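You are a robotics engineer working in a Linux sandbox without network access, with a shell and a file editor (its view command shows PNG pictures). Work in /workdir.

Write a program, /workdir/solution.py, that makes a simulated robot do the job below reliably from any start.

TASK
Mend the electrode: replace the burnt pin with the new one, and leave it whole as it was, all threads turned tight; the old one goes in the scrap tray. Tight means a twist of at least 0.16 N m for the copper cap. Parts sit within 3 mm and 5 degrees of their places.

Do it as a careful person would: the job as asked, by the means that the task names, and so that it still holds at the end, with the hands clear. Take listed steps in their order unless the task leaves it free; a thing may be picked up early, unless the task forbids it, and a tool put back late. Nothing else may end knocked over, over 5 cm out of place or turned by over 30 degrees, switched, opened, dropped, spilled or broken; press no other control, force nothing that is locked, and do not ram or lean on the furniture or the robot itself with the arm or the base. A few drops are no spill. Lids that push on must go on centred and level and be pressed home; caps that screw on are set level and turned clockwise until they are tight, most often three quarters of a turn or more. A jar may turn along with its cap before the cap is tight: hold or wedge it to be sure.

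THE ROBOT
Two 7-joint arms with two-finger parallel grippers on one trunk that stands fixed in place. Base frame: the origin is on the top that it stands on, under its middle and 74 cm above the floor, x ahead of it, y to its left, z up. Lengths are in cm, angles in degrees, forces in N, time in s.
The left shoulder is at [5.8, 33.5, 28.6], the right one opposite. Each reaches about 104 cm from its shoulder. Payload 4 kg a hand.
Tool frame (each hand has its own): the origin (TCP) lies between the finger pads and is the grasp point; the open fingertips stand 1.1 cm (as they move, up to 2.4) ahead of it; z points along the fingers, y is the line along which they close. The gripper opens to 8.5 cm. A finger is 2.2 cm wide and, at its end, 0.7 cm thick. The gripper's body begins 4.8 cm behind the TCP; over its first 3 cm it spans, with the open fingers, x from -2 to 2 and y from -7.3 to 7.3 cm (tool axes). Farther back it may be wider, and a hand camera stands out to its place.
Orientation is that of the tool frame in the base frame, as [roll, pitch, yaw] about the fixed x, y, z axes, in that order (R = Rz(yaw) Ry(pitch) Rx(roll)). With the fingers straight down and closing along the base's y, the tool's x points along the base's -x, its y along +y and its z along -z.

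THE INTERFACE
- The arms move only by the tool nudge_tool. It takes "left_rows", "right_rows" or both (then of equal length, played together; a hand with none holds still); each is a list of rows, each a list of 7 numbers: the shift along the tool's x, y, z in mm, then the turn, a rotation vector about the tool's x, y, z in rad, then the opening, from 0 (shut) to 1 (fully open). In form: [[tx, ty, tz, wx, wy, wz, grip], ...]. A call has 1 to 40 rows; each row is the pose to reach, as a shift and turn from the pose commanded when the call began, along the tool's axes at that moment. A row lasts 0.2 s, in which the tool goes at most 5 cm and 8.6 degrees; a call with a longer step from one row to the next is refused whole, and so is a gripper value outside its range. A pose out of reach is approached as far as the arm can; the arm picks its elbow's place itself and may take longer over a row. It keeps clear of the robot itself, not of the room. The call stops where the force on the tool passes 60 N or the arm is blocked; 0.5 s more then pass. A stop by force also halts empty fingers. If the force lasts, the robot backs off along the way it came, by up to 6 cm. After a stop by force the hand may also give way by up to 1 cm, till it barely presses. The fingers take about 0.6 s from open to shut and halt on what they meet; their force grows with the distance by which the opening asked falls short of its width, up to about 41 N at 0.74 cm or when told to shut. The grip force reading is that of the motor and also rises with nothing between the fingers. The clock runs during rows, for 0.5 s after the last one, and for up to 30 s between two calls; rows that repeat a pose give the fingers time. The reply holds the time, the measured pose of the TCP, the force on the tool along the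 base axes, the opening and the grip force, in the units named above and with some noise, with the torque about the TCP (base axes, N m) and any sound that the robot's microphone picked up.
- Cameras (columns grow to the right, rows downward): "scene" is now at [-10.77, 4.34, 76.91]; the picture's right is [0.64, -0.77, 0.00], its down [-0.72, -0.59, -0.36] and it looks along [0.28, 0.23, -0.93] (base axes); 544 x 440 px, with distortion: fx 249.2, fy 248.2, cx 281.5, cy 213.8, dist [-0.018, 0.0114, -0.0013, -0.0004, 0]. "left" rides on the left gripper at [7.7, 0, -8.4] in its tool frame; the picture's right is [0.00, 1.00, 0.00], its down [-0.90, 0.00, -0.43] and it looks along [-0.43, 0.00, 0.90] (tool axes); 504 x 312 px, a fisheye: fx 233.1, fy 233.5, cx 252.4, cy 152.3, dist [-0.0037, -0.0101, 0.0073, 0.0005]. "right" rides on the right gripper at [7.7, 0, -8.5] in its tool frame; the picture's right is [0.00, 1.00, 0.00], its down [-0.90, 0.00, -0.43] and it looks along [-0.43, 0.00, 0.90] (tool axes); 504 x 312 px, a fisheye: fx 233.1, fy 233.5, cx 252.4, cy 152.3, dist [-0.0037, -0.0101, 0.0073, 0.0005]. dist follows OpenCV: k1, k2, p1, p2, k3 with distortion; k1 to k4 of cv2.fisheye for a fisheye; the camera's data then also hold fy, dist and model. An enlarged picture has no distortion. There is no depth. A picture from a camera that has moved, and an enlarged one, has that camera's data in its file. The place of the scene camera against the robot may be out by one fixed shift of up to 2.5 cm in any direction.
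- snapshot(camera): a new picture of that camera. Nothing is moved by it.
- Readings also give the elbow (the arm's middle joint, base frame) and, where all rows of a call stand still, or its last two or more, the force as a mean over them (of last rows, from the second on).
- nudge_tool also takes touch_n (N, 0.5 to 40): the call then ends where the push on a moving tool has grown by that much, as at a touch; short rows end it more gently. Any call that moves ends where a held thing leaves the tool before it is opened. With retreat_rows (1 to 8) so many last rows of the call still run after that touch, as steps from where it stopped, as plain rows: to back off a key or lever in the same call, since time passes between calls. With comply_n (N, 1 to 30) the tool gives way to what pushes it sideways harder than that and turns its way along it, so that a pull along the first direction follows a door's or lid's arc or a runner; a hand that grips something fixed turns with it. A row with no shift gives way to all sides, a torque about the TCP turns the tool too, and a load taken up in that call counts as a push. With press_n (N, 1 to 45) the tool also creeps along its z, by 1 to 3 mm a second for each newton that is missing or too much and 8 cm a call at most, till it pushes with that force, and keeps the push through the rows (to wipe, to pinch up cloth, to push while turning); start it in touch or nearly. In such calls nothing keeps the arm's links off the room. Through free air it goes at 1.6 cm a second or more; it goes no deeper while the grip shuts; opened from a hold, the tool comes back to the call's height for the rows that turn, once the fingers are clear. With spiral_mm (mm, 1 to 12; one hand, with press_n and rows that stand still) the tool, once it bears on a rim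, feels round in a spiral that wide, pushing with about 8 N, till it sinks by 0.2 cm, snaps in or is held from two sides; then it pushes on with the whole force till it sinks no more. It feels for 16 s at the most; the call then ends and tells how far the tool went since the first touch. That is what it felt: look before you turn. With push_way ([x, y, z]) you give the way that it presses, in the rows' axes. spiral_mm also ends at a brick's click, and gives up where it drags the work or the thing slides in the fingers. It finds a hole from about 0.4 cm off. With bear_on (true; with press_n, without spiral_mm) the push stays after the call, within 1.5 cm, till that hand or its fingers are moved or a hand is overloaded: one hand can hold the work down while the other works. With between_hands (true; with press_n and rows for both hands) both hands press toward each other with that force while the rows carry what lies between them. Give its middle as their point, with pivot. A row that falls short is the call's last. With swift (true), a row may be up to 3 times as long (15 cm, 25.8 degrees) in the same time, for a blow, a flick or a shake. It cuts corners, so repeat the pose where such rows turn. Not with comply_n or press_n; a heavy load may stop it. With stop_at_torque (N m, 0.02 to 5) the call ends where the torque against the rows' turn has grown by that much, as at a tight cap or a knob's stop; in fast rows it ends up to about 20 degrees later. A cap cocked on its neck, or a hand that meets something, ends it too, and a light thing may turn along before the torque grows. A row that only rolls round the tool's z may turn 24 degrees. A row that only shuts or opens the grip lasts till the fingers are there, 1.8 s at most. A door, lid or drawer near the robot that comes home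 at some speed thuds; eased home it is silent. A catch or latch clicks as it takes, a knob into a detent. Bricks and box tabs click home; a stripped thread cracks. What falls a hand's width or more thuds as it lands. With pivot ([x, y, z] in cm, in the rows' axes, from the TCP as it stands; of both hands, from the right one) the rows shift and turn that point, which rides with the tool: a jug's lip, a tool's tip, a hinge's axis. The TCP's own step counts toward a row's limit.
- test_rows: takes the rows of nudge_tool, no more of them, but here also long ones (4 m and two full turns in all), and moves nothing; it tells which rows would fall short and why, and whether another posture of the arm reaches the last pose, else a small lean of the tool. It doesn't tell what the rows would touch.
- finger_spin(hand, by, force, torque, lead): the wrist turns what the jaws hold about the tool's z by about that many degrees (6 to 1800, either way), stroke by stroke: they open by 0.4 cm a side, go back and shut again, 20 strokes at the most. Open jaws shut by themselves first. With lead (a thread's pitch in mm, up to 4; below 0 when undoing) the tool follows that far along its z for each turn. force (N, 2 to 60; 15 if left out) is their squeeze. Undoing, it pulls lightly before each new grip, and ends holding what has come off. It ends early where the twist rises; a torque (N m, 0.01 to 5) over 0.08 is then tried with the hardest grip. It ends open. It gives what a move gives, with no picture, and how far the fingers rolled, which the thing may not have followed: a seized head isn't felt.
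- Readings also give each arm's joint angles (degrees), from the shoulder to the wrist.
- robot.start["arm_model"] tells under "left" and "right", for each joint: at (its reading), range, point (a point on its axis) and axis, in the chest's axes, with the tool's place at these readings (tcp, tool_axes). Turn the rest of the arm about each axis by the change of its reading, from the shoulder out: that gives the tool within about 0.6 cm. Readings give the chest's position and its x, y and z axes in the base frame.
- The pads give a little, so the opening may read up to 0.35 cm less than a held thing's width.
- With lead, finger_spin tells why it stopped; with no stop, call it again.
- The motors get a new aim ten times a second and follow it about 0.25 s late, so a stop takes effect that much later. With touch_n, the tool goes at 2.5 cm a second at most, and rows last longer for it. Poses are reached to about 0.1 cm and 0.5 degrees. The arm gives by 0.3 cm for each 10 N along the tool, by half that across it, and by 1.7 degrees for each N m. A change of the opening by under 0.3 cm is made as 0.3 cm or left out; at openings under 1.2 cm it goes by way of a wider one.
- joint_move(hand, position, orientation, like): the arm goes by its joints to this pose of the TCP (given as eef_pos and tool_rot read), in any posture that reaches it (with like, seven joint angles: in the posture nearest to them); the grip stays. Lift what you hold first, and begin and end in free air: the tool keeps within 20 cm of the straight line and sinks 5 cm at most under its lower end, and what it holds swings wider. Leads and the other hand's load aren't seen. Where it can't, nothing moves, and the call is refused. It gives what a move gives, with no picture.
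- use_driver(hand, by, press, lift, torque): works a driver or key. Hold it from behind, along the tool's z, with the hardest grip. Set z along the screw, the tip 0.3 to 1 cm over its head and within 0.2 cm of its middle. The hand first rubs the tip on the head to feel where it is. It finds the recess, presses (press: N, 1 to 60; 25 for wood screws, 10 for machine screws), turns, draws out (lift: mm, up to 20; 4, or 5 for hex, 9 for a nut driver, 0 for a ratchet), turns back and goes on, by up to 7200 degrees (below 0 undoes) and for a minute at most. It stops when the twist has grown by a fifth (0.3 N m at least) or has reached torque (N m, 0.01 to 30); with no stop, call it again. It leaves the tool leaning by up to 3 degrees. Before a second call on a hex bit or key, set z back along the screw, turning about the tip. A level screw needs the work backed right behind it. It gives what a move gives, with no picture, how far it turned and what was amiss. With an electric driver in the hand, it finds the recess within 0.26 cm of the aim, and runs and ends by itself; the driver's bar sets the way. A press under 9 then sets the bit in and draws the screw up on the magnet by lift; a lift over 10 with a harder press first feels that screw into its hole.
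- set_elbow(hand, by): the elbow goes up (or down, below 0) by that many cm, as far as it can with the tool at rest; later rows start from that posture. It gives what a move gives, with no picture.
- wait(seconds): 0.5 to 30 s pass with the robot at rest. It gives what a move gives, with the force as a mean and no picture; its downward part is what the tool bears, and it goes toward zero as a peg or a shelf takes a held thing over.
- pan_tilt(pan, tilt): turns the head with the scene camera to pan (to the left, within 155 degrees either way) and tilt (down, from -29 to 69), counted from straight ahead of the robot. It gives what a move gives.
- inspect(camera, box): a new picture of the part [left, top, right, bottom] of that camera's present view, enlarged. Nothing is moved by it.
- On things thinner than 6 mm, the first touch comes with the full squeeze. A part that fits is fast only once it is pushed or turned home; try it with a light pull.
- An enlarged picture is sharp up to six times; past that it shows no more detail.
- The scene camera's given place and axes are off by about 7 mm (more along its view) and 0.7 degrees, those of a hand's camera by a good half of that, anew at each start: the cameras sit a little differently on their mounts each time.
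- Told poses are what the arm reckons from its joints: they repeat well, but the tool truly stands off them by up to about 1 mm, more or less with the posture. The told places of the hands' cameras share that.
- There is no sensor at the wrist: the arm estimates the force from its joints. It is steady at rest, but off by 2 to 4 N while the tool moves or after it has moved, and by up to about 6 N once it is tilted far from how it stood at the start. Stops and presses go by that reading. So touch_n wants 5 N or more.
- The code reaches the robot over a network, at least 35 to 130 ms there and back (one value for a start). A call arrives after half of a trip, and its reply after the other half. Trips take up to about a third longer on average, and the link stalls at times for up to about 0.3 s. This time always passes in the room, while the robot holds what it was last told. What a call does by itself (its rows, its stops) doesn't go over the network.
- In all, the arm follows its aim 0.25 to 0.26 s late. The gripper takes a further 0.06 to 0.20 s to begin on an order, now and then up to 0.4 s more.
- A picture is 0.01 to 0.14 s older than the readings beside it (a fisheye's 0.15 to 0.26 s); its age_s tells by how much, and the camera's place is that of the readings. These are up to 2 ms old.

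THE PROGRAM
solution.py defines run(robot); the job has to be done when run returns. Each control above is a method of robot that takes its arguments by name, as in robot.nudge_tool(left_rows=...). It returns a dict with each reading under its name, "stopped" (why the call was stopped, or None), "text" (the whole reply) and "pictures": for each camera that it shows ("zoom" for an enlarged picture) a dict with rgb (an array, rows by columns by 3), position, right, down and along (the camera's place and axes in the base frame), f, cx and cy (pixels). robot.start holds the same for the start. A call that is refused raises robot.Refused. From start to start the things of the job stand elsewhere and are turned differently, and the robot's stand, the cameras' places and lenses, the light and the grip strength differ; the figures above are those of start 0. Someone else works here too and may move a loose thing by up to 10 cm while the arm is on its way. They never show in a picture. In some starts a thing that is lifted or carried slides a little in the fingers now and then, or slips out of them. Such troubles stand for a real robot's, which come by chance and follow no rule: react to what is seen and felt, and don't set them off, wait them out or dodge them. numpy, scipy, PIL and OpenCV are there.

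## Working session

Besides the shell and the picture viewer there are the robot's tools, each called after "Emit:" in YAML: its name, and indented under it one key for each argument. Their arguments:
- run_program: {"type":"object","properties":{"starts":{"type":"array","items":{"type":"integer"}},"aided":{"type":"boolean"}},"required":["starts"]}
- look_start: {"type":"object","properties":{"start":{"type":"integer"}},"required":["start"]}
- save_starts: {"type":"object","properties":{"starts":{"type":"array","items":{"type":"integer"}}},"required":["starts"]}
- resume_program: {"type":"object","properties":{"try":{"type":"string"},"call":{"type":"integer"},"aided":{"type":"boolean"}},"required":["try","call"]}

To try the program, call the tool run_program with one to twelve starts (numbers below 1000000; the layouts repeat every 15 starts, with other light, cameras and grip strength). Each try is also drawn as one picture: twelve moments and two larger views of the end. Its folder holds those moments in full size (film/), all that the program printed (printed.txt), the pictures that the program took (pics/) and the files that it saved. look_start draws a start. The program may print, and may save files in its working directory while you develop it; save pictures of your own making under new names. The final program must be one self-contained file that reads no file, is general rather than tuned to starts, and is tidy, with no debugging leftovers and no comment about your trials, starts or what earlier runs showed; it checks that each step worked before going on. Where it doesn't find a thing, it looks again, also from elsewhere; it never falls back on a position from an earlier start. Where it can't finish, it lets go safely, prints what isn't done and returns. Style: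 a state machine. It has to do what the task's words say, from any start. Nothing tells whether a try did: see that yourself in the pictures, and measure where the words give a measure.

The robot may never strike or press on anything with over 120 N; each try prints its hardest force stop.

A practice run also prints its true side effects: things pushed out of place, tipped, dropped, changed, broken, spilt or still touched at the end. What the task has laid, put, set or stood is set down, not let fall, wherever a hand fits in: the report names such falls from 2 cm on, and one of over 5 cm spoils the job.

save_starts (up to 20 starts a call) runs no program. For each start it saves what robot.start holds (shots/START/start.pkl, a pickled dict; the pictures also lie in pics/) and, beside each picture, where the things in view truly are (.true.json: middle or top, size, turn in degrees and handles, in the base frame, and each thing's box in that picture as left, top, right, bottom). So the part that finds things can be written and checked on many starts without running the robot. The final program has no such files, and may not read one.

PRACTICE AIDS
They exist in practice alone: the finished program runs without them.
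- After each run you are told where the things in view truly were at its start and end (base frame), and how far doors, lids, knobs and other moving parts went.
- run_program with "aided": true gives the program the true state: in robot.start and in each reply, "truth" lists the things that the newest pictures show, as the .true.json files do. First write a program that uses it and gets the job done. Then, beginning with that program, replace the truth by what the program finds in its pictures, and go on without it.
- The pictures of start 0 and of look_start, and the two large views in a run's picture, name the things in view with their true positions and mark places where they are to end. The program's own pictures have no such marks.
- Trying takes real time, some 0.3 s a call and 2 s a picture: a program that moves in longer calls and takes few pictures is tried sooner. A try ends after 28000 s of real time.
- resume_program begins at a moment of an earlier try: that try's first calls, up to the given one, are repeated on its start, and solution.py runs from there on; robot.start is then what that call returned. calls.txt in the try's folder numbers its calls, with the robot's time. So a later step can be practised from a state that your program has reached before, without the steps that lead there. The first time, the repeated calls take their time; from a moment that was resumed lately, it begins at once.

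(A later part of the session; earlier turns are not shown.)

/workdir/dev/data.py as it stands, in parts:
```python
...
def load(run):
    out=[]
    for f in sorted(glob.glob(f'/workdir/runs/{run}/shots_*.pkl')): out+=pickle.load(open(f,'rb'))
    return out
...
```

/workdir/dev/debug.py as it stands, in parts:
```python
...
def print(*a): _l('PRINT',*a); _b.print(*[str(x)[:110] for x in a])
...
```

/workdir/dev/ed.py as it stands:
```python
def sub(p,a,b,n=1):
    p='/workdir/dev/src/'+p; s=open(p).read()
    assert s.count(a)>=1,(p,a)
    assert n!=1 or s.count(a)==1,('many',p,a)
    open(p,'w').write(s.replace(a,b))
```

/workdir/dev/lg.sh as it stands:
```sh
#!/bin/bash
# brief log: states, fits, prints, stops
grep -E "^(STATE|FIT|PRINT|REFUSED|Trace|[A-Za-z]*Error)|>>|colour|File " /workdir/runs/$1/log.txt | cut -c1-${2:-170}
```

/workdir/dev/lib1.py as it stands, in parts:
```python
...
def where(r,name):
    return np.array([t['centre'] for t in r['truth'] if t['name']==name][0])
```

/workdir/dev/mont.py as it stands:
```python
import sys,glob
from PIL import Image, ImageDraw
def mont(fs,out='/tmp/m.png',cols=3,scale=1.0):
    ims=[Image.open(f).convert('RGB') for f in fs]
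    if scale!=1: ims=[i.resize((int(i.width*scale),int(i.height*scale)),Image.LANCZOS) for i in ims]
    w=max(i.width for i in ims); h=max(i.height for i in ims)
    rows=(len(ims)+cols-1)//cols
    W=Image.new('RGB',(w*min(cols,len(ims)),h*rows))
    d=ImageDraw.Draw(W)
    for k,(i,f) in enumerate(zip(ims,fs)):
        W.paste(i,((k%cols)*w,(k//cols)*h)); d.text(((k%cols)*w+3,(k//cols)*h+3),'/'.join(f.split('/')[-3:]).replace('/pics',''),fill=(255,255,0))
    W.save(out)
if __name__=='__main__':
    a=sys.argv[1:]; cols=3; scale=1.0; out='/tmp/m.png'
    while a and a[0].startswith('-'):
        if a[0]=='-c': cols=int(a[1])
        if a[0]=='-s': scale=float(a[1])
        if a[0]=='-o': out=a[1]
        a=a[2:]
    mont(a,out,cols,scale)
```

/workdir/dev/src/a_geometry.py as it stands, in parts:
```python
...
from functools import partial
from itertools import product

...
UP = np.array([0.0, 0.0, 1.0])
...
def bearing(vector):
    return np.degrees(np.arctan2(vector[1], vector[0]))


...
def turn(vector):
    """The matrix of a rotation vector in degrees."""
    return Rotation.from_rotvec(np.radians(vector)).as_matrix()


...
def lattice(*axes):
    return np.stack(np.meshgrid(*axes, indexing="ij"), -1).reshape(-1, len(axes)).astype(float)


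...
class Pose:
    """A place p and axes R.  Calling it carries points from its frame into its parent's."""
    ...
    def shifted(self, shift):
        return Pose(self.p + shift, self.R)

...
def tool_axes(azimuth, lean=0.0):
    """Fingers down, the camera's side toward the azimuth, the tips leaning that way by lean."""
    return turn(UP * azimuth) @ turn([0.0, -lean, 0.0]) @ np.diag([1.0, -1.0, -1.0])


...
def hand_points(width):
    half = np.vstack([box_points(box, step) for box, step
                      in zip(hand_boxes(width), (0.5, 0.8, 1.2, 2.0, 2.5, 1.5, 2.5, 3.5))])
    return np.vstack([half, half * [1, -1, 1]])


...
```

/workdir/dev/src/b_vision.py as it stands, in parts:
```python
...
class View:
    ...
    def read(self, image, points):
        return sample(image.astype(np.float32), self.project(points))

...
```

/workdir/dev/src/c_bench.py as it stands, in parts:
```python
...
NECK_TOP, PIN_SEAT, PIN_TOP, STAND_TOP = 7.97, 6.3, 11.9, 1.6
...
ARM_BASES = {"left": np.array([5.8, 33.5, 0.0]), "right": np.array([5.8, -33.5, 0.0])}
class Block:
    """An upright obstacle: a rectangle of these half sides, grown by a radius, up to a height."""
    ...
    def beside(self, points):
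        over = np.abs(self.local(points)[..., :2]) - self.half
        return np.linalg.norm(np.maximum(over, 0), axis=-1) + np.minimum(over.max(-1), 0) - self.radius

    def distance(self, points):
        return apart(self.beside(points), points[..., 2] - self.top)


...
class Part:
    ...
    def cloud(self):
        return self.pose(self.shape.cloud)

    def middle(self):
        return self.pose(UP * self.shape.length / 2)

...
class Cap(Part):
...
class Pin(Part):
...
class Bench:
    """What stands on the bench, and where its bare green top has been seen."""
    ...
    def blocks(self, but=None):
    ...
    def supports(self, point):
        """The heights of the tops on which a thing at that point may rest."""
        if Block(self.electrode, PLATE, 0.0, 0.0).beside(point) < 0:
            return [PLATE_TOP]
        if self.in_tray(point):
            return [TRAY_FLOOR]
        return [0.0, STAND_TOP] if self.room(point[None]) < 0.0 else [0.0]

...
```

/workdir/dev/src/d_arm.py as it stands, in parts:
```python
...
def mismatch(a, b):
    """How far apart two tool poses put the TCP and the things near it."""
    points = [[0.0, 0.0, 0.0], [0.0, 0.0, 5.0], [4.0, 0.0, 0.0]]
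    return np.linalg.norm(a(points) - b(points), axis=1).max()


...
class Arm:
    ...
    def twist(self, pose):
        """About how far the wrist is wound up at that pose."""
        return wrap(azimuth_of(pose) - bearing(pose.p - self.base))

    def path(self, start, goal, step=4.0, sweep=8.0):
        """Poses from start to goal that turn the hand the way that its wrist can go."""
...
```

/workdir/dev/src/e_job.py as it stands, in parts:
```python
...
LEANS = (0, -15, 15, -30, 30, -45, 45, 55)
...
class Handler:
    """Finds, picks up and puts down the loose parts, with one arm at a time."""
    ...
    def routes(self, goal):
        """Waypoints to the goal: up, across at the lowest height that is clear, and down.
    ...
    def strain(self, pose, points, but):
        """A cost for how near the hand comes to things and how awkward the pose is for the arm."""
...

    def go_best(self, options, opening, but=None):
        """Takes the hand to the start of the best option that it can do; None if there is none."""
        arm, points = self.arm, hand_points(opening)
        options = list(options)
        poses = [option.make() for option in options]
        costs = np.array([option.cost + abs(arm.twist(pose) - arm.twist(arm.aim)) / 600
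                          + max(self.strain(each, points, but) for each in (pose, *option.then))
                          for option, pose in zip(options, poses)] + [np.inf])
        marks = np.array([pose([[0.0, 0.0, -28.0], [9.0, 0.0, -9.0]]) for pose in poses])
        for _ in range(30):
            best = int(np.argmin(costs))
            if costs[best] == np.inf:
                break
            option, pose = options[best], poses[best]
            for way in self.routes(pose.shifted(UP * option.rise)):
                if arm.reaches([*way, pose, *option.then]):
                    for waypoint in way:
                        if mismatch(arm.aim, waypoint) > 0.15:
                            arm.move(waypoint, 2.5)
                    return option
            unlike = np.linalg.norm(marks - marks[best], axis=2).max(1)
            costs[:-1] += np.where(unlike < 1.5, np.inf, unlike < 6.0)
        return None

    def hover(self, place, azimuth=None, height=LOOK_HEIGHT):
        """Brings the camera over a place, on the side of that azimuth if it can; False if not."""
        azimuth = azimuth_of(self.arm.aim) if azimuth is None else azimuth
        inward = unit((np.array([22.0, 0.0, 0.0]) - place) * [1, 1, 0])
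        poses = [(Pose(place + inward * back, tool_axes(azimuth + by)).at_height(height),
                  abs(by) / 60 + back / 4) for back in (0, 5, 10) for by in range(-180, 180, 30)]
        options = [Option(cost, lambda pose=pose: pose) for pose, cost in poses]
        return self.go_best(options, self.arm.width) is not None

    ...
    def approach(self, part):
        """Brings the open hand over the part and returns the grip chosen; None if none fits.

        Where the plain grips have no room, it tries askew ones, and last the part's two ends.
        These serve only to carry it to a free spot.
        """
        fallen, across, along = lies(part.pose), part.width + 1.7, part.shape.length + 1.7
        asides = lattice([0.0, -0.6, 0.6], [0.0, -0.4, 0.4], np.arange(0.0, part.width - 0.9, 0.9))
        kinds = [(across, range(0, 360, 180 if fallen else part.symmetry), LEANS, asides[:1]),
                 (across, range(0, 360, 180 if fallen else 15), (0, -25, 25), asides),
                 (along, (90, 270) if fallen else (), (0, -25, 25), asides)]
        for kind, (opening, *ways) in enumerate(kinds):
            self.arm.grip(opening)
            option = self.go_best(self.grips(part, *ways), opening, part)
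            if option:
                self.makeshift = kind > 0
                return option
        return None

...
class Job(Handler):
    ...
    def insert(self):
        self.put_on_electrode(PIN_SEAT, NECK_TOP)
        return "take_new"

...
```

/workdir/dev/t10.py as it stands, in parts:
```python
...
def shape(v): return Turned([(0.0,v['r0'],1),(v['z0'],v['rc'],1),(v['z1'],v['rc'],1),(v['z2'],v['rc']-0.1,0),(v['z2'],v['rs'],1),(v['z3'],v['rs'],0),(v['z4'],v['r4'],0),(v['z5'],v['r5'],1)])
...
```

```bash
cd /workdir; for s in 2 4 5 13; do echo == $s; dev/lg.sh 026_start$s 140 | awk '/DROP/{c=1} c' | grep -v "STATE recover\|truth pin\|truth burnt" | awk '/nowhere|neither/{n++} n<1' | tail -42; done
```

```text
== 2
PRINT DROP copper cap [17.95 16.86 15.06] az 170 lean 25
  97 t150 nudge r[17.98 16.85 15.09] az170.4 ln24.6 F[0 0 1] Tz-0.07 w4.56 gf0 >> heard: thud
PRINT   truth copper cap [21.9, 10.1, 1.8] 0
PRINT put_cap: dropped
STATE take_cap
FIT 9 identify CAP q0.90 [21.84 10.18 0.00] tilt 0.0 yaw 21  ERR [-0.06 0.08 -0.05] tilt 0 copper cap 0.6s
FIT 10 recheck CAP q0.86 [22.04 10.23 0.00] tilt 0.0 yaw 21  ERR [0.14 0.13 -0.05] tilt 0 copper cap 0.3s
FIT 11 recheck CAP q0.89 [22.04 10.25 0.00] tilt 0.0 yaw 21  ERR [0.14 0.15 -0.05] tilt 0 copper cap 0.3s
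FIT 12 in_fingers CAP q0.78 [21.98 10.27 3.56] tilt 0.3 yaw 21 grasp [-0.18 0.00 2.88] slant -0.2 ERR [0.08 0.06 0.01] tilt 0 copper cap 0.2
PRINT DROP copper cap [21.21 18.69 15.18] az 4 lean 23
  121 t184 nudge r[21.20 18.69 15.18] az4.5 ln23.0 F[0 2 -1] Tz-0.02 w4.56 gf0 >> heard: thud, thud, thud
PRINT   truth copper cap [-26.6, 23.8, -72.5] 90
PRINT put_cap: dropped
STATE take_cap
== 4
PRINT   truth copper cap [21.0, 13.2, 1.5] 90
PRINT put_cap: dropped
STATE take_cap
FIT 10 identify CAP q0.26 [21.65 13.13 0.00] tilt 0.0 yaw 51  ERR [0.65 -0.07 0.25] tilt 90 copper cap 0.6s
FIT 11 identify CAP q0.90 [21.91 11.64 1.51] tilt 90.1 yaw -150  ERR [0.02 -0.05 0.01] tilt 90 copper cap 2.5s
FIT 12 recheck CAP q0.95 [21.93 11.66 1.49] tilt 90.0 yaw -150  ERR [0.05 -0.02 -0.02] tilt 90 copper cap 0.3s
FIT 13 recheck CAP q0.95 [21.92 11.67 1.48] tilt 90.0 yaw -150  ERR [0.04 -0.02 -0.02] tilt 90 copper cap 0.3s
PRINT take_cap: the fingers missed the copper cap
STATE take_cap
FIT 14 recheck CAP q0.92 [22.17 11.94 1.50] tilt 90.1 yaw -150  ERR [-0.01 -0.05 -0.00] tilt 90 copper cap 0.3s
FIT 15 recheck CAP q0.89 [22.18 11.96 1.50] tilt 90.0 yaw -150  ERR [0.00 -0.03 0.00] tilt 90 copper cap 0.3s
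FIT 16 recheck CAP q0.92 [22.22 11.96 1.50] tilt 90.0 yaw -150  ERR [0.04 -0.02 -0.01] tilt 90 copper cap 0.3s
PRINT take_cap: the fingers missed the copper cap
STATE take_cap
FIT 17 recheck CAP q0.93 [22.47 12.04 1.52] tilt 90.0 yaw -150  ERR [0.00 -0.04 0.02] tilt 90 copper cap 0.3s
FIT 18 recheck CAP q0.91 [22.48 12.05 1.52] tilt 90.0 yaw -150  ERR [0.02 -0.03 0.02] tilt 90 copper cap 0.3s
FIT 19 recheck CAP q0.93 [22.46 12.07 1.50] tilt 90.0 yaw -150  ERR [-0.00 -0.01 0.00] tilt 90 copper cap 0.3s
FIT 20 in_fingers CAP q0.91 [22.80 12.24 5.06] tilt 90.0 yaw -150 grasp [-1.21 -0.00 2.01] slant 90.0 ERR [0.03 -0.03 -0.04] tilt 90 copper 
STATE put_cap
FIT 21 in_fingers CAP q0.86 [20.80 11.33 6.04] tilt 90.0 yaw 110 grasp [-1.20 -0.01 2.02] slant 90.0 ERR [-0.05 -0.09 -0.06] tilt 90 copper 
  170 t259 nudge r[21.99 11.76 3.47] az20.2 ln-0.1 F[0 1 2] Tz0.02 w3.44 gf36 touch_n >> stopped in row 8 (right hand): the force on the too
STATE take_cap
FIT 22 identify CAP q0.24 [22.06 12.09 0.00] tilt 0.0 yaw 0  ERR [-0.54 0.19 0.25] tilt 90 copper cap 0.6s
FIT 23 identify CAP q0.88 [20.88 11.28 1.52] tilt 90.0 yaw 110  ERR [-0.08 -0.02 0.02] tilt 90 copper cap 2.4s
FIT 24 recheck CAP q0.83 [20.86 11.36 1.49] tilt 90.3 yaw 110  ERR [-0.09 0.06 -0.02] tilt 90 copper cap 0.3s
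FIT 25 recheck CAP q0.91 [20.87 11.36 1.50] tilt 90.2 yaw 110  ERR [-0.09 0.06 -0.01] tilt 90 copper cap 0.3s
FIT 26 in_fingers CAP q0.76 [20.81 11.31 5.05] tilt 90.2 yaw -70 grasp [1.09 0.00 2.80] slant -45.1 ERR [-0.05 0.01 -0.06] tilt 90 copper ca
STATE put_cap
FIT 27 in_fingers CAP q0.82 [16.48 -12.08 4.63] tilt 0.4 yaw 130 grasp [1.08 0.00 2.79] slant -45.1 ERR [0.06 -0.08 -0.02] tilt 1 copper cap
STATE take_cap
FIT 28 recheck CAP q0.91 [16.51 -11.99 0.00] tilt 0.0 yaw 130  ERR [0.01 -0.09 -0.05] tilt 0 copper cap 0.3s
FIT 29 recheck CAP q0.89 [16.49 -12.03 0.00] tilt 0.0 yaw 130  ERR [-0.01 -0.13 -0.05] tilt 0 copper cap 0.4s
FIT 30 recheck CAP q0.87 [16.50 -12.03 0.00] tilt 0.0 yaw 130  ERR [0.00 -0.13 -0.05] tilt 0 copper cap 0.3s
FIT 31 in_fingers CAP q0.86 [16.51 -12.08 3.61] tilt 0.0 yaw 70 grasp [0.07 -0.00 2.90] slant 0.1 ERR [0.01 -0.08 -0.04] tilt 0 copper cap 0
PRINT DROP copper cap [14.86 12.98 15.79] az 136 lean -9
  219 t337 nudge r[14.84 13.01 15.81] az135.7 ln-9.2 F[1 0 -2] Tz-0.04 w4.56 gf0 >> heard: thud, thud
PRINT   truth copper cap [6.0, 1.9, 1.8] 0
PRINT put_cap: dropped
STATE take_cap
FIT 32 identify CAP q0.90 [6.06 1.91 0.00] tilt 0.0 yaw 31  ERR [0.06 0.01 -0.05] tilt 0 copper cap 0.6s
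FIT 33 calibrate OPEN_PADS q0.96 [0.61 -0.60 -1.18] tilt 0.1 yaw -0  0.7s
FIT 34 recheck CAP q0.87 [5.97 1.87 0.00] tilt 0.0 yaw 31  ERR [-0.03 -0.03 -0.05] tilt 0 copper cap 0.4s
== 5
PRINT DROP copper cap [20.26 25.06 15.46] az 104 lean 19
PRINT   truth copper cap [10.8, 27.0, 1.5] 90
PRINT put_cap: dropped
STATE take_cap
FIT 9 see_on_electrode CAP q0.22 [19.50 23.20 6.46] tilt 0.7 yaw 40  ERR [8.70 -3.83 6.71] tilt 90 copper cap 0.7s
FIT 10 identify CAP q0.24 [10.60 27.21 0.00] tilt 0.0 yaw 32  ERR [-0.20 0.21 0.25] tilt 90 copper cap 0.6s
FIT 11 identify CAP q0.83 [12.53 27.41 1.49] tilt 90.2 yaw -78  ERR [0.02 0.04 -0.02] tilt 90 copper cap 2.5s
FIT 12 calibrate OPEN_PADS q0.97 [0.12 -0.03 0.04] tilt 0.1 yaw -0  0.6s
FIT 13 recheck CAP q0.86 [12.58 27.30 1.48] tilt 90.2 yaw -78  ERR [0.07 -0.08 -0.03] tilt 90 copper cap 0.3s
== 13
PRINT DROP copper cap [15.02 2.15 16.31] az 253 lean -9
  96 t152 nudge l[15.03 2.16 16.30] az-106.9 ln-9.1 F[-0 0 2] Tz-0.02 w4.56 gf0 >> heard: thud, thud
  97 t156 wait r[29.98 -61.96 33.99] az-39.9 ln0.0 F[3 -1 -2] Tz-0.17 w8.52 gf0 >> heard: thud
PRINT   truth copper cap [97.7, 27.9, -72.2] 0
PRINT put_cap: dropped
STATE take_cap
```

```bash
cd /workdir; grep -v "^      off" runs/026_start5/log.txt | awk '/DROP/{c=1} c' | awk '/neither/{n++} n<1' | cut -c1-190 | uniq -c | tail -22; echo; grep -v "^      off" runs/026_start4/log.txt | grep -B4 "missed" | cut -c1-150;  grep -v "^      off" runs/026_start4/log.txt | awk '/FIT 32/{c=1} c' | awk '/neither/{n++} n<1' | cut -c1-190 | uniq -c | tail; python dev/mont.py -c 3 -s 0.8 runs/026_start4/fit_013.jpg runs/026_start4/fit_034.jpg runs/026_start5/fit_013.jpg; ls runs/026_start4/pics | tail -3
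```

```text
      1   107 t170 nudge r[20.09 25.97 18.00] az103.7 ln0.0 F[-1 -1 -0] Tz-0.04 w4.66 gf0 
      1   108 t172 nudge r[20.08 25.97 18.00] az103.7 ln0.0 F[-1 -1 -0] Tz-0.04 w4.66 gf0 
      1   109 t174 nudge r[20.08 25.97 18.00] az103.7 ln0.0 F[-1 -1 -0] Tz0.00 w5.14 gf0 
      1   110 t176 nudge r[20.04 25.97 24.07] az103.7 ln0.0 F[-1 -0 1] Tz-0.05 w5.14 gf0 
      1   111 t182 joint r[29.96 -62.01 34.00] az-40.0 ln-0.1 F[0 -0 1] Tz-0.01 w5.14 gf0 
      1   112 t187 joint l[25.97 -0.02 27.98] az-0.0 ln-0.1 F[1 0 -1] Tz0.06 w8.51 gf0 
      1   113 t189 nudge l[25.99 0.00 28.01] az0.0 ln-0.1 F[1 1 -1] Tz0.06 w8.51 gf0 
      1   114 inspect
      1   115 inspect
      1 FIT 12 calibrate OPEN_PADS q0.97 [0.12 -0.03 0.04] tilt 0.1 yaw -0  0.6s
      1   test every row is in reach
      1   117 t193 nudge l[14.24 22.66 17.96] az0.0 ln-0.1 F[1 2 -2] Tz0.08 w8.51 gf0 
      1   118 snapshot
      1   119 inspect
      1 FIT 13 recheck CAP q0.86 [12.58 27.30 1.48] tilt 90.2 yaw -78  ERR [0.07 -0.08 -0.03] tilt 90 copper cap 0.3s
      1   120 t196 nudge l[14.23 22.66 17.95] az0.0 ln-0.1 F[1 2 -2] Tz0.08 w4.74 gf0 
      1   121 t197 nudge l[14.24 22.66 17.95] az0.0 ln-0.1 F[1 2 -3] Tz0.08 w4.74 gf0 
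      1   122 t200 nudge l[14.24 22.66 17.95] az0.0 ln-0.1 F[1 2 -2] Tz0.08 w5.25 gf0 
      1   test left hand would fall short: row 3, 4, 5, 6, 7 (row 3: joint 4 at its end (1 is at the shoulder); short by 1.4 cm and 10.0 degrees; another posture of the arm reaches the 
      1   test left hand would fall short: row 7, 8, 9 (row 7: joint 4 at its end (1 is at the shoulder); short by 4.4 cm and 0.0 degrees; another posture of the arm reaches the last po
      1   test left hand would fall short: row 2, 3, 4, 5, 6, 7 (row 2: joint 4 at its end (1 is at the shoulder); short by 2.6 cm and 17.0 degrees; no clear posture reaches the last po
      1   test left hand would fall short: row 5, 6, 7, 8, 9 (row 5: the arm would meet the robot's body; short by 0.0 cm and 10.0 degrees; no clear posture reaches the last pose from h

  122 t198 nudge r[21.63 13.01 4.34] az120.3 ln-0.1 F[0 0 1] Tz0.00 w4.68 gf0 touch_n 
  123 inspect
FIT 13 recheck CAP q0.95 [21.92 11.67 1.48] tilt 90.0 yaw -150  ERR [0.04 -0.02 -0.02] tilt 90 copper cap 0.3s
  124 t200 nudge r[21.51 13.03 4.78] az120.3 ln0.0 F[-1 -2 10] Tz0.06 w2.25 gf36 
PRINT take_cap: the fingers missed the copper cap
--
  138 t219 nudge r[21.86 13.29 4.57] az120.2 ln24.9 F[1 -0 -0] Tz0.08 w4.68 gf0 touch_n 
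  139 inspect
FIT 16 recheck CAP q0.92 [22.22 11.96 1.50] tilt 90.0 yaw -150  ERR [0.04 -0.02 -0.01] tilt 90 copper cap 0.3s
  140 t221 nudge r[21.70 13.41 5.34] az120.3 ln25.3 F[-1 -4 14] Tz-0.03 w1.89 gf36 
PRINT take_cap: the fingers missed the copper cap
      1   236 inspect
      1 FIT 33 calibrate OPEN_PADS q0.96 [0.61 -0.60 -1.18] tilt 0.1 yaw -0  0.7s
      1   test every row is in reach
      1   238 t377 nudge l[11.08 1.37 18.04] az0.0 ln-0.3 F[1 -0 2] Tz-0.06 w8.53 gf0 
      1   239 snapshot
      1   240 inspect
      1 FIT 34 recheck CAP q0.87 [5.97 1.87 0.00] tilt 0.0 yaw 31  ERR [-0.03 -0.03 -0.05] tilt 0 copper cap 0.4s
      1   241 t380 nudge l[11.09 1.36 18.05] az0.0 ln-0.3 F[0 0 2] Tz-0.07 w4.72 gf0 
      1   242 t381 nudge l[11.09 1.36 18.05] az0.0 ln-0.3 F[1 0 2] Tz-0.05 w4.72 gf0 
      1   243 t391 nudge l[11.09 1.36 18.05] az0.0 ln-0.3 F[1 0 1] Tz-0.06 w5.25 gf0 
992_left.png
993_zoom.json
993_zoom.png
```

View /tmp/m.png

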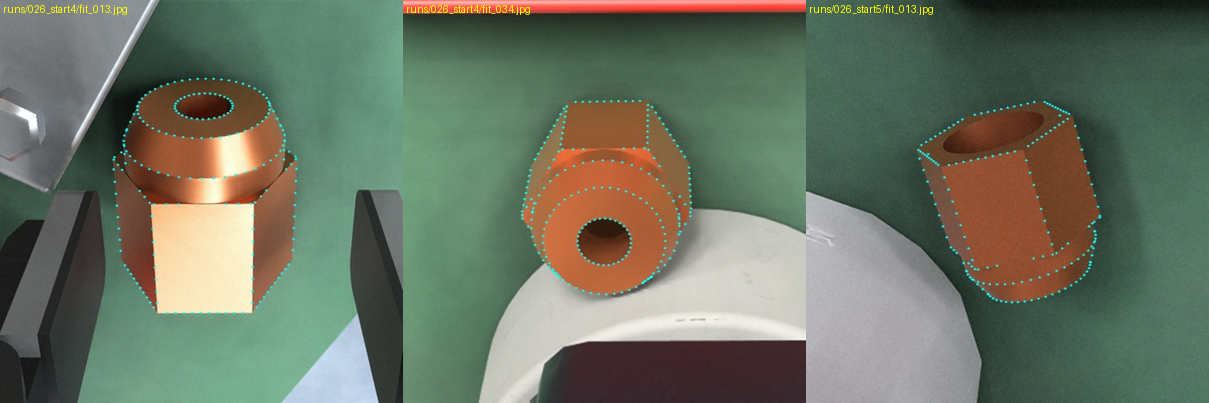

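```bash
cd /workdir; ls runs/026_start4/pics | grep -E "^(23[0-9]|24[0-9]|09[0-9])_.*png" | tr '\n' ' '; sed -n '236,242p' runs/026_start4/calls.txt | cut -c1-100; grep -n "FIT 13\|FIT 11" runs/026_start5/log.txt | head -2; ls runs/026_start5/pics | grep png | sed -n '20,32p' | tr '\n' ' '
```

```text
237_right.png 238_zoom.png 242_zoom.png 245_zoom.png 248_zoom.png 236 373.8 s inspect
237 374.8 s test_rows
238 377.4 s nudge_tool
239 377.5 s snapshot
240 377.7 s inspect
241 379.7 s nudge_tool
242 381.2 s nudge_tool
203:FIT 11 identify CAP q0.83 [12.53 27.41 1.49] tilt 90.2 yaw -78  ERR [0.02 0.04 -0.02] tilt 90 copper cap 2.5s
224:FIT 13 recheck CAP q0.86 [12.58 27.30 1.48] tilt 90.2 yaw -78  ERR [0.07 -0.08 -0.03] tilt 90 copper cap 0.3s
1018_zoom.png 1027_left.png 1028_zoom.png 1041_right.png 1042_zoom.png 1052_left.png 1053_zoom.png 1066_right.png 1067_zoom.png 1076_left.png 1077_zoom.png 1091_right.png 1092_zoom.png 
```

```bash
cd /workdir; ls runs/026_start4/pics | grep png | sort -n | awk -F_ '$1>240 && $1<275' | tr '\n' ' '; a=$(ls runs/026_start4/pics | grep _left.png | sort -n | awk -F_ '$1>240' | head -1); b=$(ls runs/026_start5/pics | grep _left.png | sort -n | awk -F_ '$1>100' | head -1); python dev/mont.py -c 2 -s 1.3 runs/026_start4/pics/$a runs/026_start5/pics/$b runs/026_start4/pics/237_right.png runs/026_start4/film/$(ls runs/026_start4/film | sed -n 2p)
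```

```text
242_zoom.png 245_zoom.png 248_zoom.png 258_scene.png 262_right.png 263_zoom.png 272_zoom.png 273_zoom.png 
```

View /tmp/m.png

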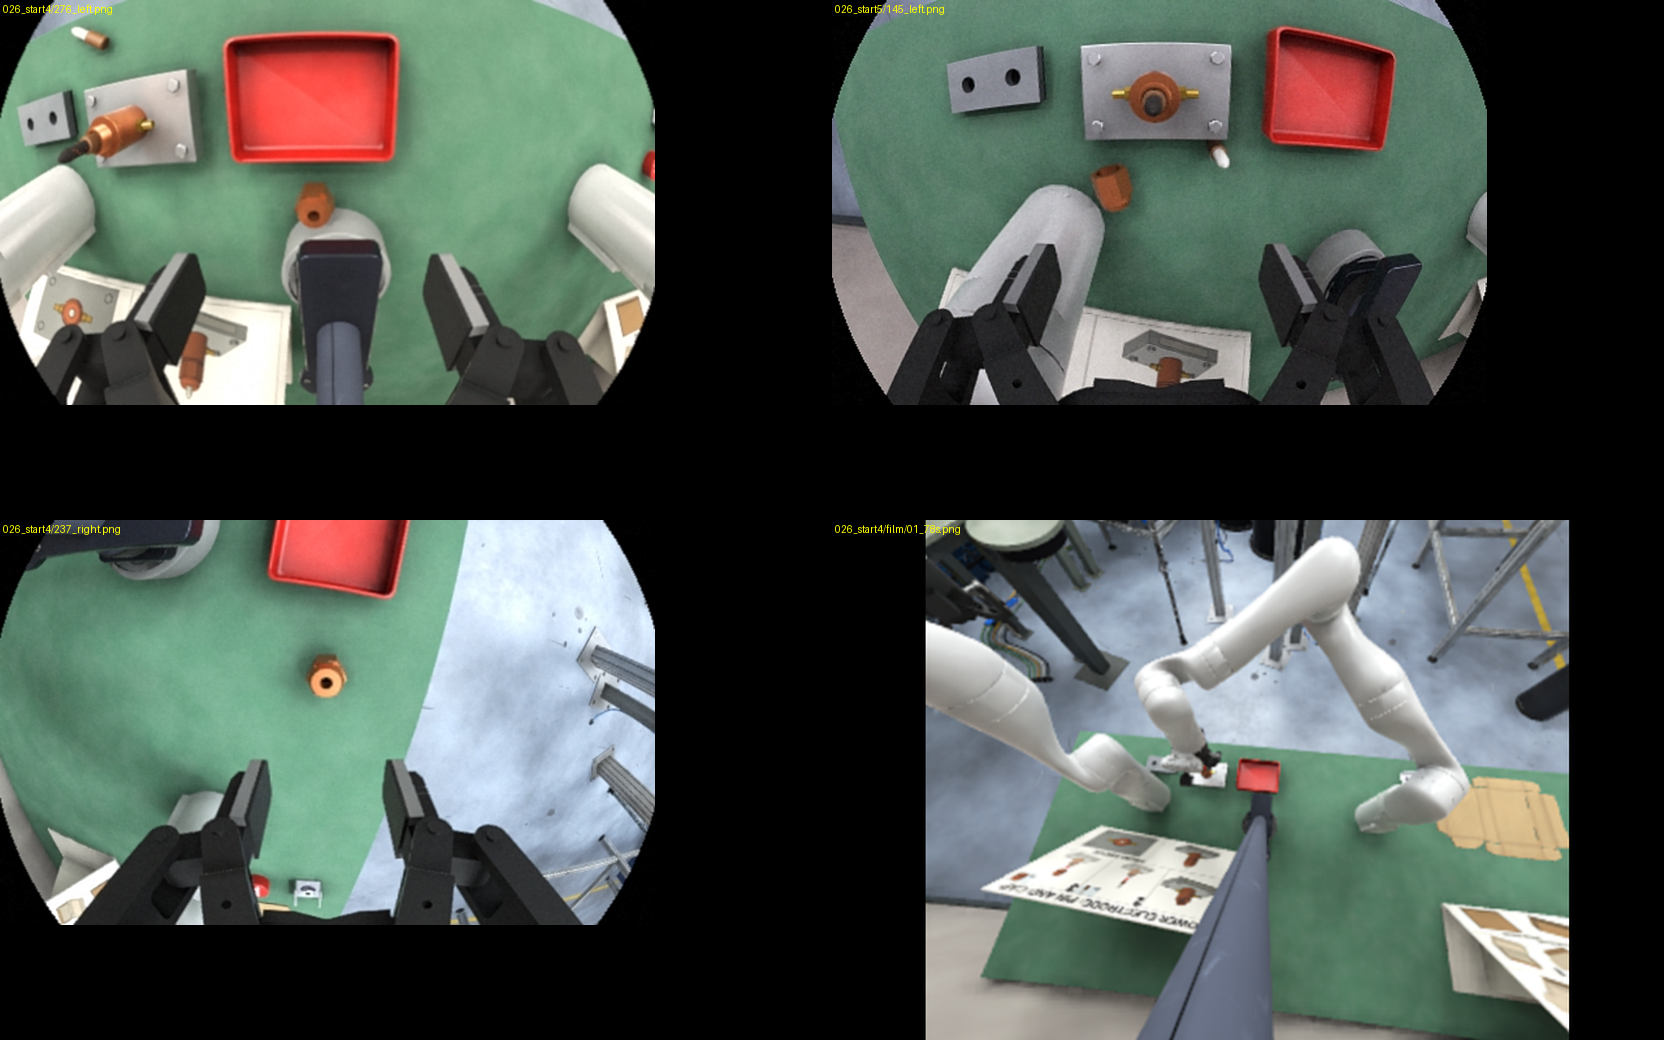

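```bash
cd /workdir; cat > /tmp/tri.py <<'EOF'
import json,numpy as np,cv2
def ray(j,u):
    d=json.load(open(j)); K=np.array([[d['f'],0,d['cx']],[0,d['fy'],d['cy']],[0,0,1]])
    p=cv2.fisheye.undistortPoints(np.array([[u]],float),K,np.array(d['dist']))[0,0]
    r=p[0]*np.array(d['right'])+p[1]*np.array(d['down'])+np.array(d['along']); return np.array(d['position']),r/np.linalg.norm(r)
def tri(*rs):
    A=sum(np.eye(3)-np.outer(r,r) for p,r in rs); b=sum((np.eye(3)-np.outer(r,r))@p for p,r in rs); x=np.linalg.solve(A,b)
    return x.round(1),[round(np.linalg.norm(np.cross(x-p,r)),2) for p,r in rs]
A='runs/026_start4/pics/276_left.json';B='runs/026_start5/pics/145_left.json'
a=lambda x,y:ray(A,(x/1.3,y/1.3)); b=lambda x,y:ray(B,((x-832)/1.3,y/1.3))
print('top corner +y',tri(a(299,256),b(1391,262)),'top corner -y',tri(a(381,256),b(1420,274)))
print('lower +y',tri(a(300,241),b(1386,253)))
for u in [(340,209),(283,262),(392,265)]:
    p,r=a(*u); print(u,[(p+r*(z-p[2])/r[2]).round(1).tolist() for z in (0,2,4)])
EOF
python /tmp/tri.py; python - <<'EOF'
import cv2,numpy as np
a=cv2.imread('/workdir/runs/026_start5/pics/145_left.png')[150:280,340:480]; b=cv2.imread('/workdir/runs/026_start4/pics/237_right.png')[0:65,0:200]
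a=cv2.resize(a,None,fx=4,fy=4,interpolation=cv2.INTER_CUBIC); b=cv2.resize(b,None,fx=4,fy=4,interpolation=cv2.INTER_CUBIC)
b=np.vstack([b,np.zeros((a.shape[0]-b.shape[0],b.shape[1],3),np.uint8)])
cv2.imwrite('/tmp/m.png',(255*(np.hstack([a,b])/255)**0.6).astype(np.uint8))
EOF
```

```text
top corner +y (array([ 8. ,  3.1, 11.1]), [np.float64(0.57), np.float64(0.57)]) top corner -y (array([ 6.8, -2. , 10.9]), [np.float64(0.25), np.float64(0.25)])
lower +y (array([ 8.3,  3.1, 10. ]), [np.float64(0.49), np.float64(0.49)])
(340, 209) [[4.8, 0.1, 0.0], [5.9, 0.2, 2.0], [6.9, 0.3, 4.0]]
(283, 262) [[-1.8, 6.3, 0.0], [-0.3, 5.9, 2.0], [1.3, 5.6, 4.0]]
(392, 265) [[-2.4, -5.9, 0.0], [-0.8, -5.3, 2.0], [0.8, -4.8, 4.0]]
```

View /tmp/m.png

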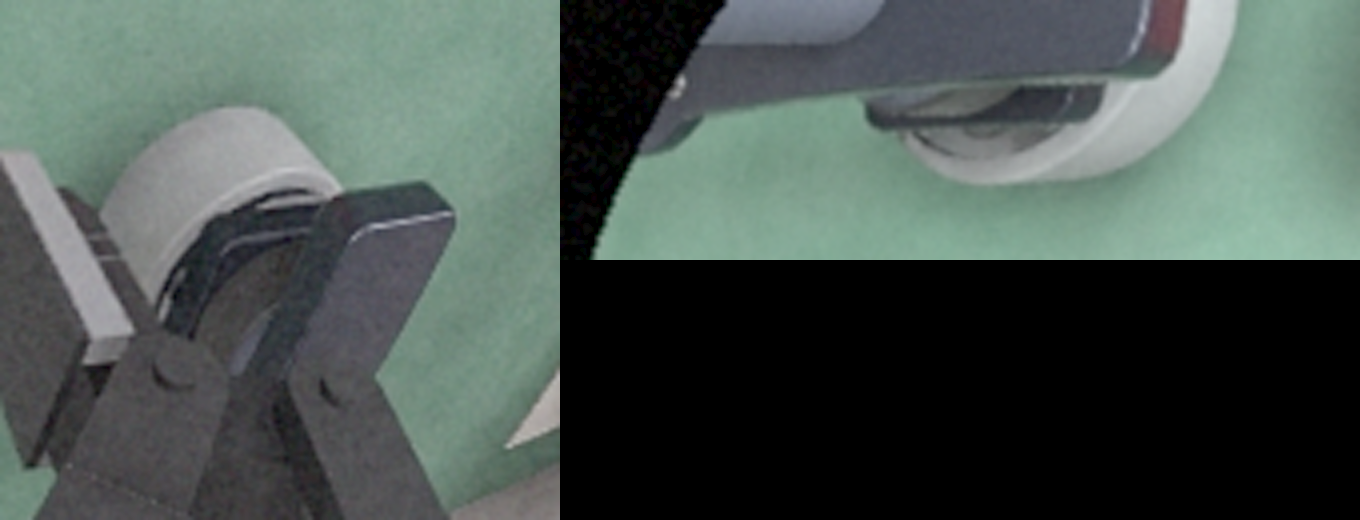

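```bash
cd /workdir/dev; cat > /tmp/e3.py <<'EOF'
import sys; sys.path.insert(0,'/workdir/dev')
from ed import sub
s=open('/workdir/dev/src/e_job.py').read()
a=s.index('    def go_best('); b=s.index('    def hover(')
s=s[:a]+'''    def ranked(self, options, opening, but):
        """Yields the options for which the hand has room, with their poses, the best first.

        Once one has been passed over, those that are much like it go to the back.
        """
        arm, points = self.arm, hand_points(opening)
        poses = [option.make() for option in options]
        marks = np.array([pose([[0.0, 0.0, -28.0], [9.0, 0.0, -9.0]]) for pose in poses])
        costs, weighed = np.array([option.cost for option in options]), set()
        while np.isfinite(costs).any():
            best = int(np.argmin(costs))
            option, pose = options[best], poses[best]
            if best in weighed:
                yield option, pose
                unlike = np.linalg.norm(marks - marks[best], axis=2).max(1)
                costs += np.where(unlike < 1.5, np.inf, unlike < 6.0)
            else:
                weighed.add(best)
                cost = self.strain(pose, points, but)
                for later in option.then if cost < np.inf else ():
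                    cost = max(cost, self.strain(later, points, but))
                costs[best] += cost + abs(arm.twist(pose) - arm.twist(arm.aim)) / 600

    def go_best(self, options, opening, but=None):
        """Takes the hand to the start of the best option that it can do; None if there is none."""
        arm = self.arm
        for option, pose in islice(self.ranked(list(options), opening, but), 40):
            for way in self.routes(pose.shifted(UP * option.rise)):
                if arm.reaches([*way, pose, *option.then]):
                    for waypoint in way:
                        if mismatch(arm.aim, waypoint) > 0.15:
                            arm.move(waypoint, 2.5)
                    return option
        return None

'''+s[b:]
open('/workdir/dev/src/e_job.py','w').write(s)
sub('a_geometry.py','import product','import islice, product')
sub('e_job.py','''        asides = lattice([0.0, -0.6, 0.6], [0.0, -0.4, 0.4], np.arange(0.0, part.width - 0.9, 0.9))
        kinds = [(across, range(0, 360, 180 if fallen else part.symmetry), LEANS, asides[:1]),
                 (across, range(0, 360, 180 if fallen else 15), (0, -25, 25), asides),
                 (along, (90, 270) if fallen else (), (0, -25, 25), asides)]
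''','''        raised = np.arange(0.0, 0.3 * part.width if fallen else 1.9, 0.6)
        asides = lattice([0.0, -0.6, 0.6], [0.0, -0.4, 0.4], raised)
        kinds = [(across, range(0, 360, 180 if fallen else part.symmetry), LEANS, asides[:1]),
                 (across, range(0, 360, 180 if fallen else 30), LEANS, asides),
                 (along, (90, 270) if fallen else (), LEANS, asides)]
''')
EOF
python /tmp/e3.py
cat > sweep.py <<'EOF'
import sys,types,numpy as np,time
from multiprocessing import Pool
exec(''.join(open(f'/workdir/dev/src/{n}').read() for n in ['a_geometry.py','b_vision.py','c_bench.py','d_arm.py','e_job.py']))
class A(Arm):
    def __init__(s,name):
        s.name=name; s.base=ARM_BASES[name]; s.side=1 if name=='right' else -1; s.aim=Pose([22,0,18],tool_axes(0)); s.load=None; s.mount=Pose([7.7,0,-8.4]); s.w=4.7
    width=property(lambda s:s.w)
    def grip(s,o): s.w=o
    def move(s,*a): pass
    def reaches(s,poses): return all(np.linalg.norm((p(-28*UP)-s.base)[:2])>21 and np.linalg.norm((p(-28*UP))[:2]-[-4,0])>10 for p in poses)
def one(seed):
    rng=np.random.default_rng(seed)
    h=Handler.__new__(Handler); h.failed_grips=[]
    h.cap, h.burnt, h.new = Cap("copper cap"), Pin("burnt pin", False), Pin("new pin", True)
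    b=h.bench=Bench([h.cap,h.burnt,h.new]); E=np.array([(14.5,18,0),(14.5,8,0),(19.5,23,0),(14.5,-2,0),(14.5,18,0)][seed%5],float)
    b.electrode=Pose(E); b.tray=Pose(E+[1,-16,0]); h.burnt.pose=Pose(E+UP*PIN_SEAT)
    stand=Block(Pose(E+[2,15,0]),(2.5,4.5),0,1.6)
    b.bare=(stand.beside(b.CELLS)>0.3); b.clearance=b.STEP*cv2.distanceTransform(b.bare.astype(np.uint8),cv2.DIST_L2,5)
    part=h.cap if sys.argv[1]=='cap' else h.new
    while True:
        k=rng.choice(3,p=[.3,.5,.2]) if part is h.cap else 1
        R=turn(UP*rng.uniform(0,360))@turn([90.*k,0,0]); p=E+np.append(rng.normal(0,1,2)*[7,10],0)
        if p[0]>E[0]+10 or p[0]<0: continue
        top=b.supports(p)[0]; mid=R@(UP*part.shape.length/2)
        part.pose=Pose(p-mid*[1,1,0]+UP*(top-(part.shape.cloud@R[2]).min()),R)
        c=np.vstack([part.cloud(),part.middle()])+UP*0.05
        if min(k.distance(c).min() for k in b.blocks(part)+[stand]+[Block(Pose(q),(0,0),4.6,30) for q in (*ARM_BASES.values(),(0,0,0))])>0.0: break
    t=time.time(); kinds=[]
    gb=h.go_best
    def g(*a): kinds.append(1); return gb(*a)
    h.go_best=g
    for n in ('right','left'):
        h.arm=A(n)
        if h.approach(part): return len(kinds),k,part.middle()-E,E,time.time()-t,bearing(part.pose.axis)
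    return 0,k,part.middle()-E,E,time.time()-t,bearing(part.pose.axis)
if __name__=='__main__':
    res=Pool().map(one,range(int(sys.argv[2])))
    print(Counter(r[0] for r in res),'time max %.0f'%max(r[4] for r in res))
    for r in res:
        if r[0]==0: print('stance',r[1],'rel',r[2].round(1),'abs',(r[2]+r[3]).round(1),'brg %.0f'%r[5])
EOF
nproc; OMP_NUM_THREADS=1 timeout 560 python sweep.py cap 200
```

```text
2
Counter({1: 120, 2: 40, 0: 23, 3: 16, 5: 1}) time max 52
stance 1 rel [-10.5  22.5   1.5] abs [ 4.  40.5  1.5] brg -166
stance 1 rel [-9.5 -3.5  1.5] abs [ 5.  -5.5  1.5] brg -95
stance 1 rel [-11.8  21.9   1.5] abs [ 2.7 39.9  1.5] brg -100
stance 1 rel [-17.9 -15.4   1.5] abs [1.6 7.6 1.5] brg 72
stance 1 rel [ 1.3 -8.7  1.5] abs [15.8  9.3  1.5] brg 104
stance 1 rel [ -6.5 -10.5   1.5] abs [ 8.  -2.5  1.5] brg -172
stance 1 rel [-13.3 -19.4   1.5] abs [6.2 3.6 1.5] brg -179
stance 1 rel [-2.7  3.   3.7] abs [11.8  1.   3.7] brg 19
stance 1 rel [-6.5 -9.9  1.5] abs [8.  8.1 1.5] brg -34
stance 1 rel [-7.  -3.1  1.5] abs [ 7.5 -5.1  1.5] brg -130
stance 0 rel [-14.1  -4.8   1.8] abs [ 0.4 -6.8  1.8] brg 0
stance 1 rel [-6.2  8.8  1.5] abs [ 8.3 26.8  1.5] brg -39
stance 1 rel [-5.1  9.2  1.5] abs [ 9.4 27.2  1.5] brg 127
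stance 2 rel [-9.5 15.4  1.8] abs [10.  38.4  1.8] brg -33
stance 1 rel [ -7.8 -11.9   1.5] abs [6.7 6.1 1.5] brg -167
stance 1 rel [ -1.2 -12.9   1.9] abs [13.3  5.1  1.9] brg 11
stance 1 rel [-8.3 24.7  1.5] abs [ 6.2 42.7  1.5] brg 134
stance 0 rel [-5.1 10.1  1.7] abs [ 9.4 28.1  1.7] brg 0
stance 1 rel [-2.3  9.1  1.5] abs [12.2 27.1  1.5] brg 118
stance 1 rel [-5.3 28.   1.5] abs [ 9.2 46.   1.5] brg -105
stance 1 rel [-7.3  8.7  1.5] abs [ 7.2 26.7  1.5] brg 151
stance 1 rel [-6.7 -6.6  1.5] abs [7.8 1.4 1.5] brg -128
stance 1 rel [-8.6 23.3  1.5] abs [ 5.9 41.3  1.5] brg -130
```

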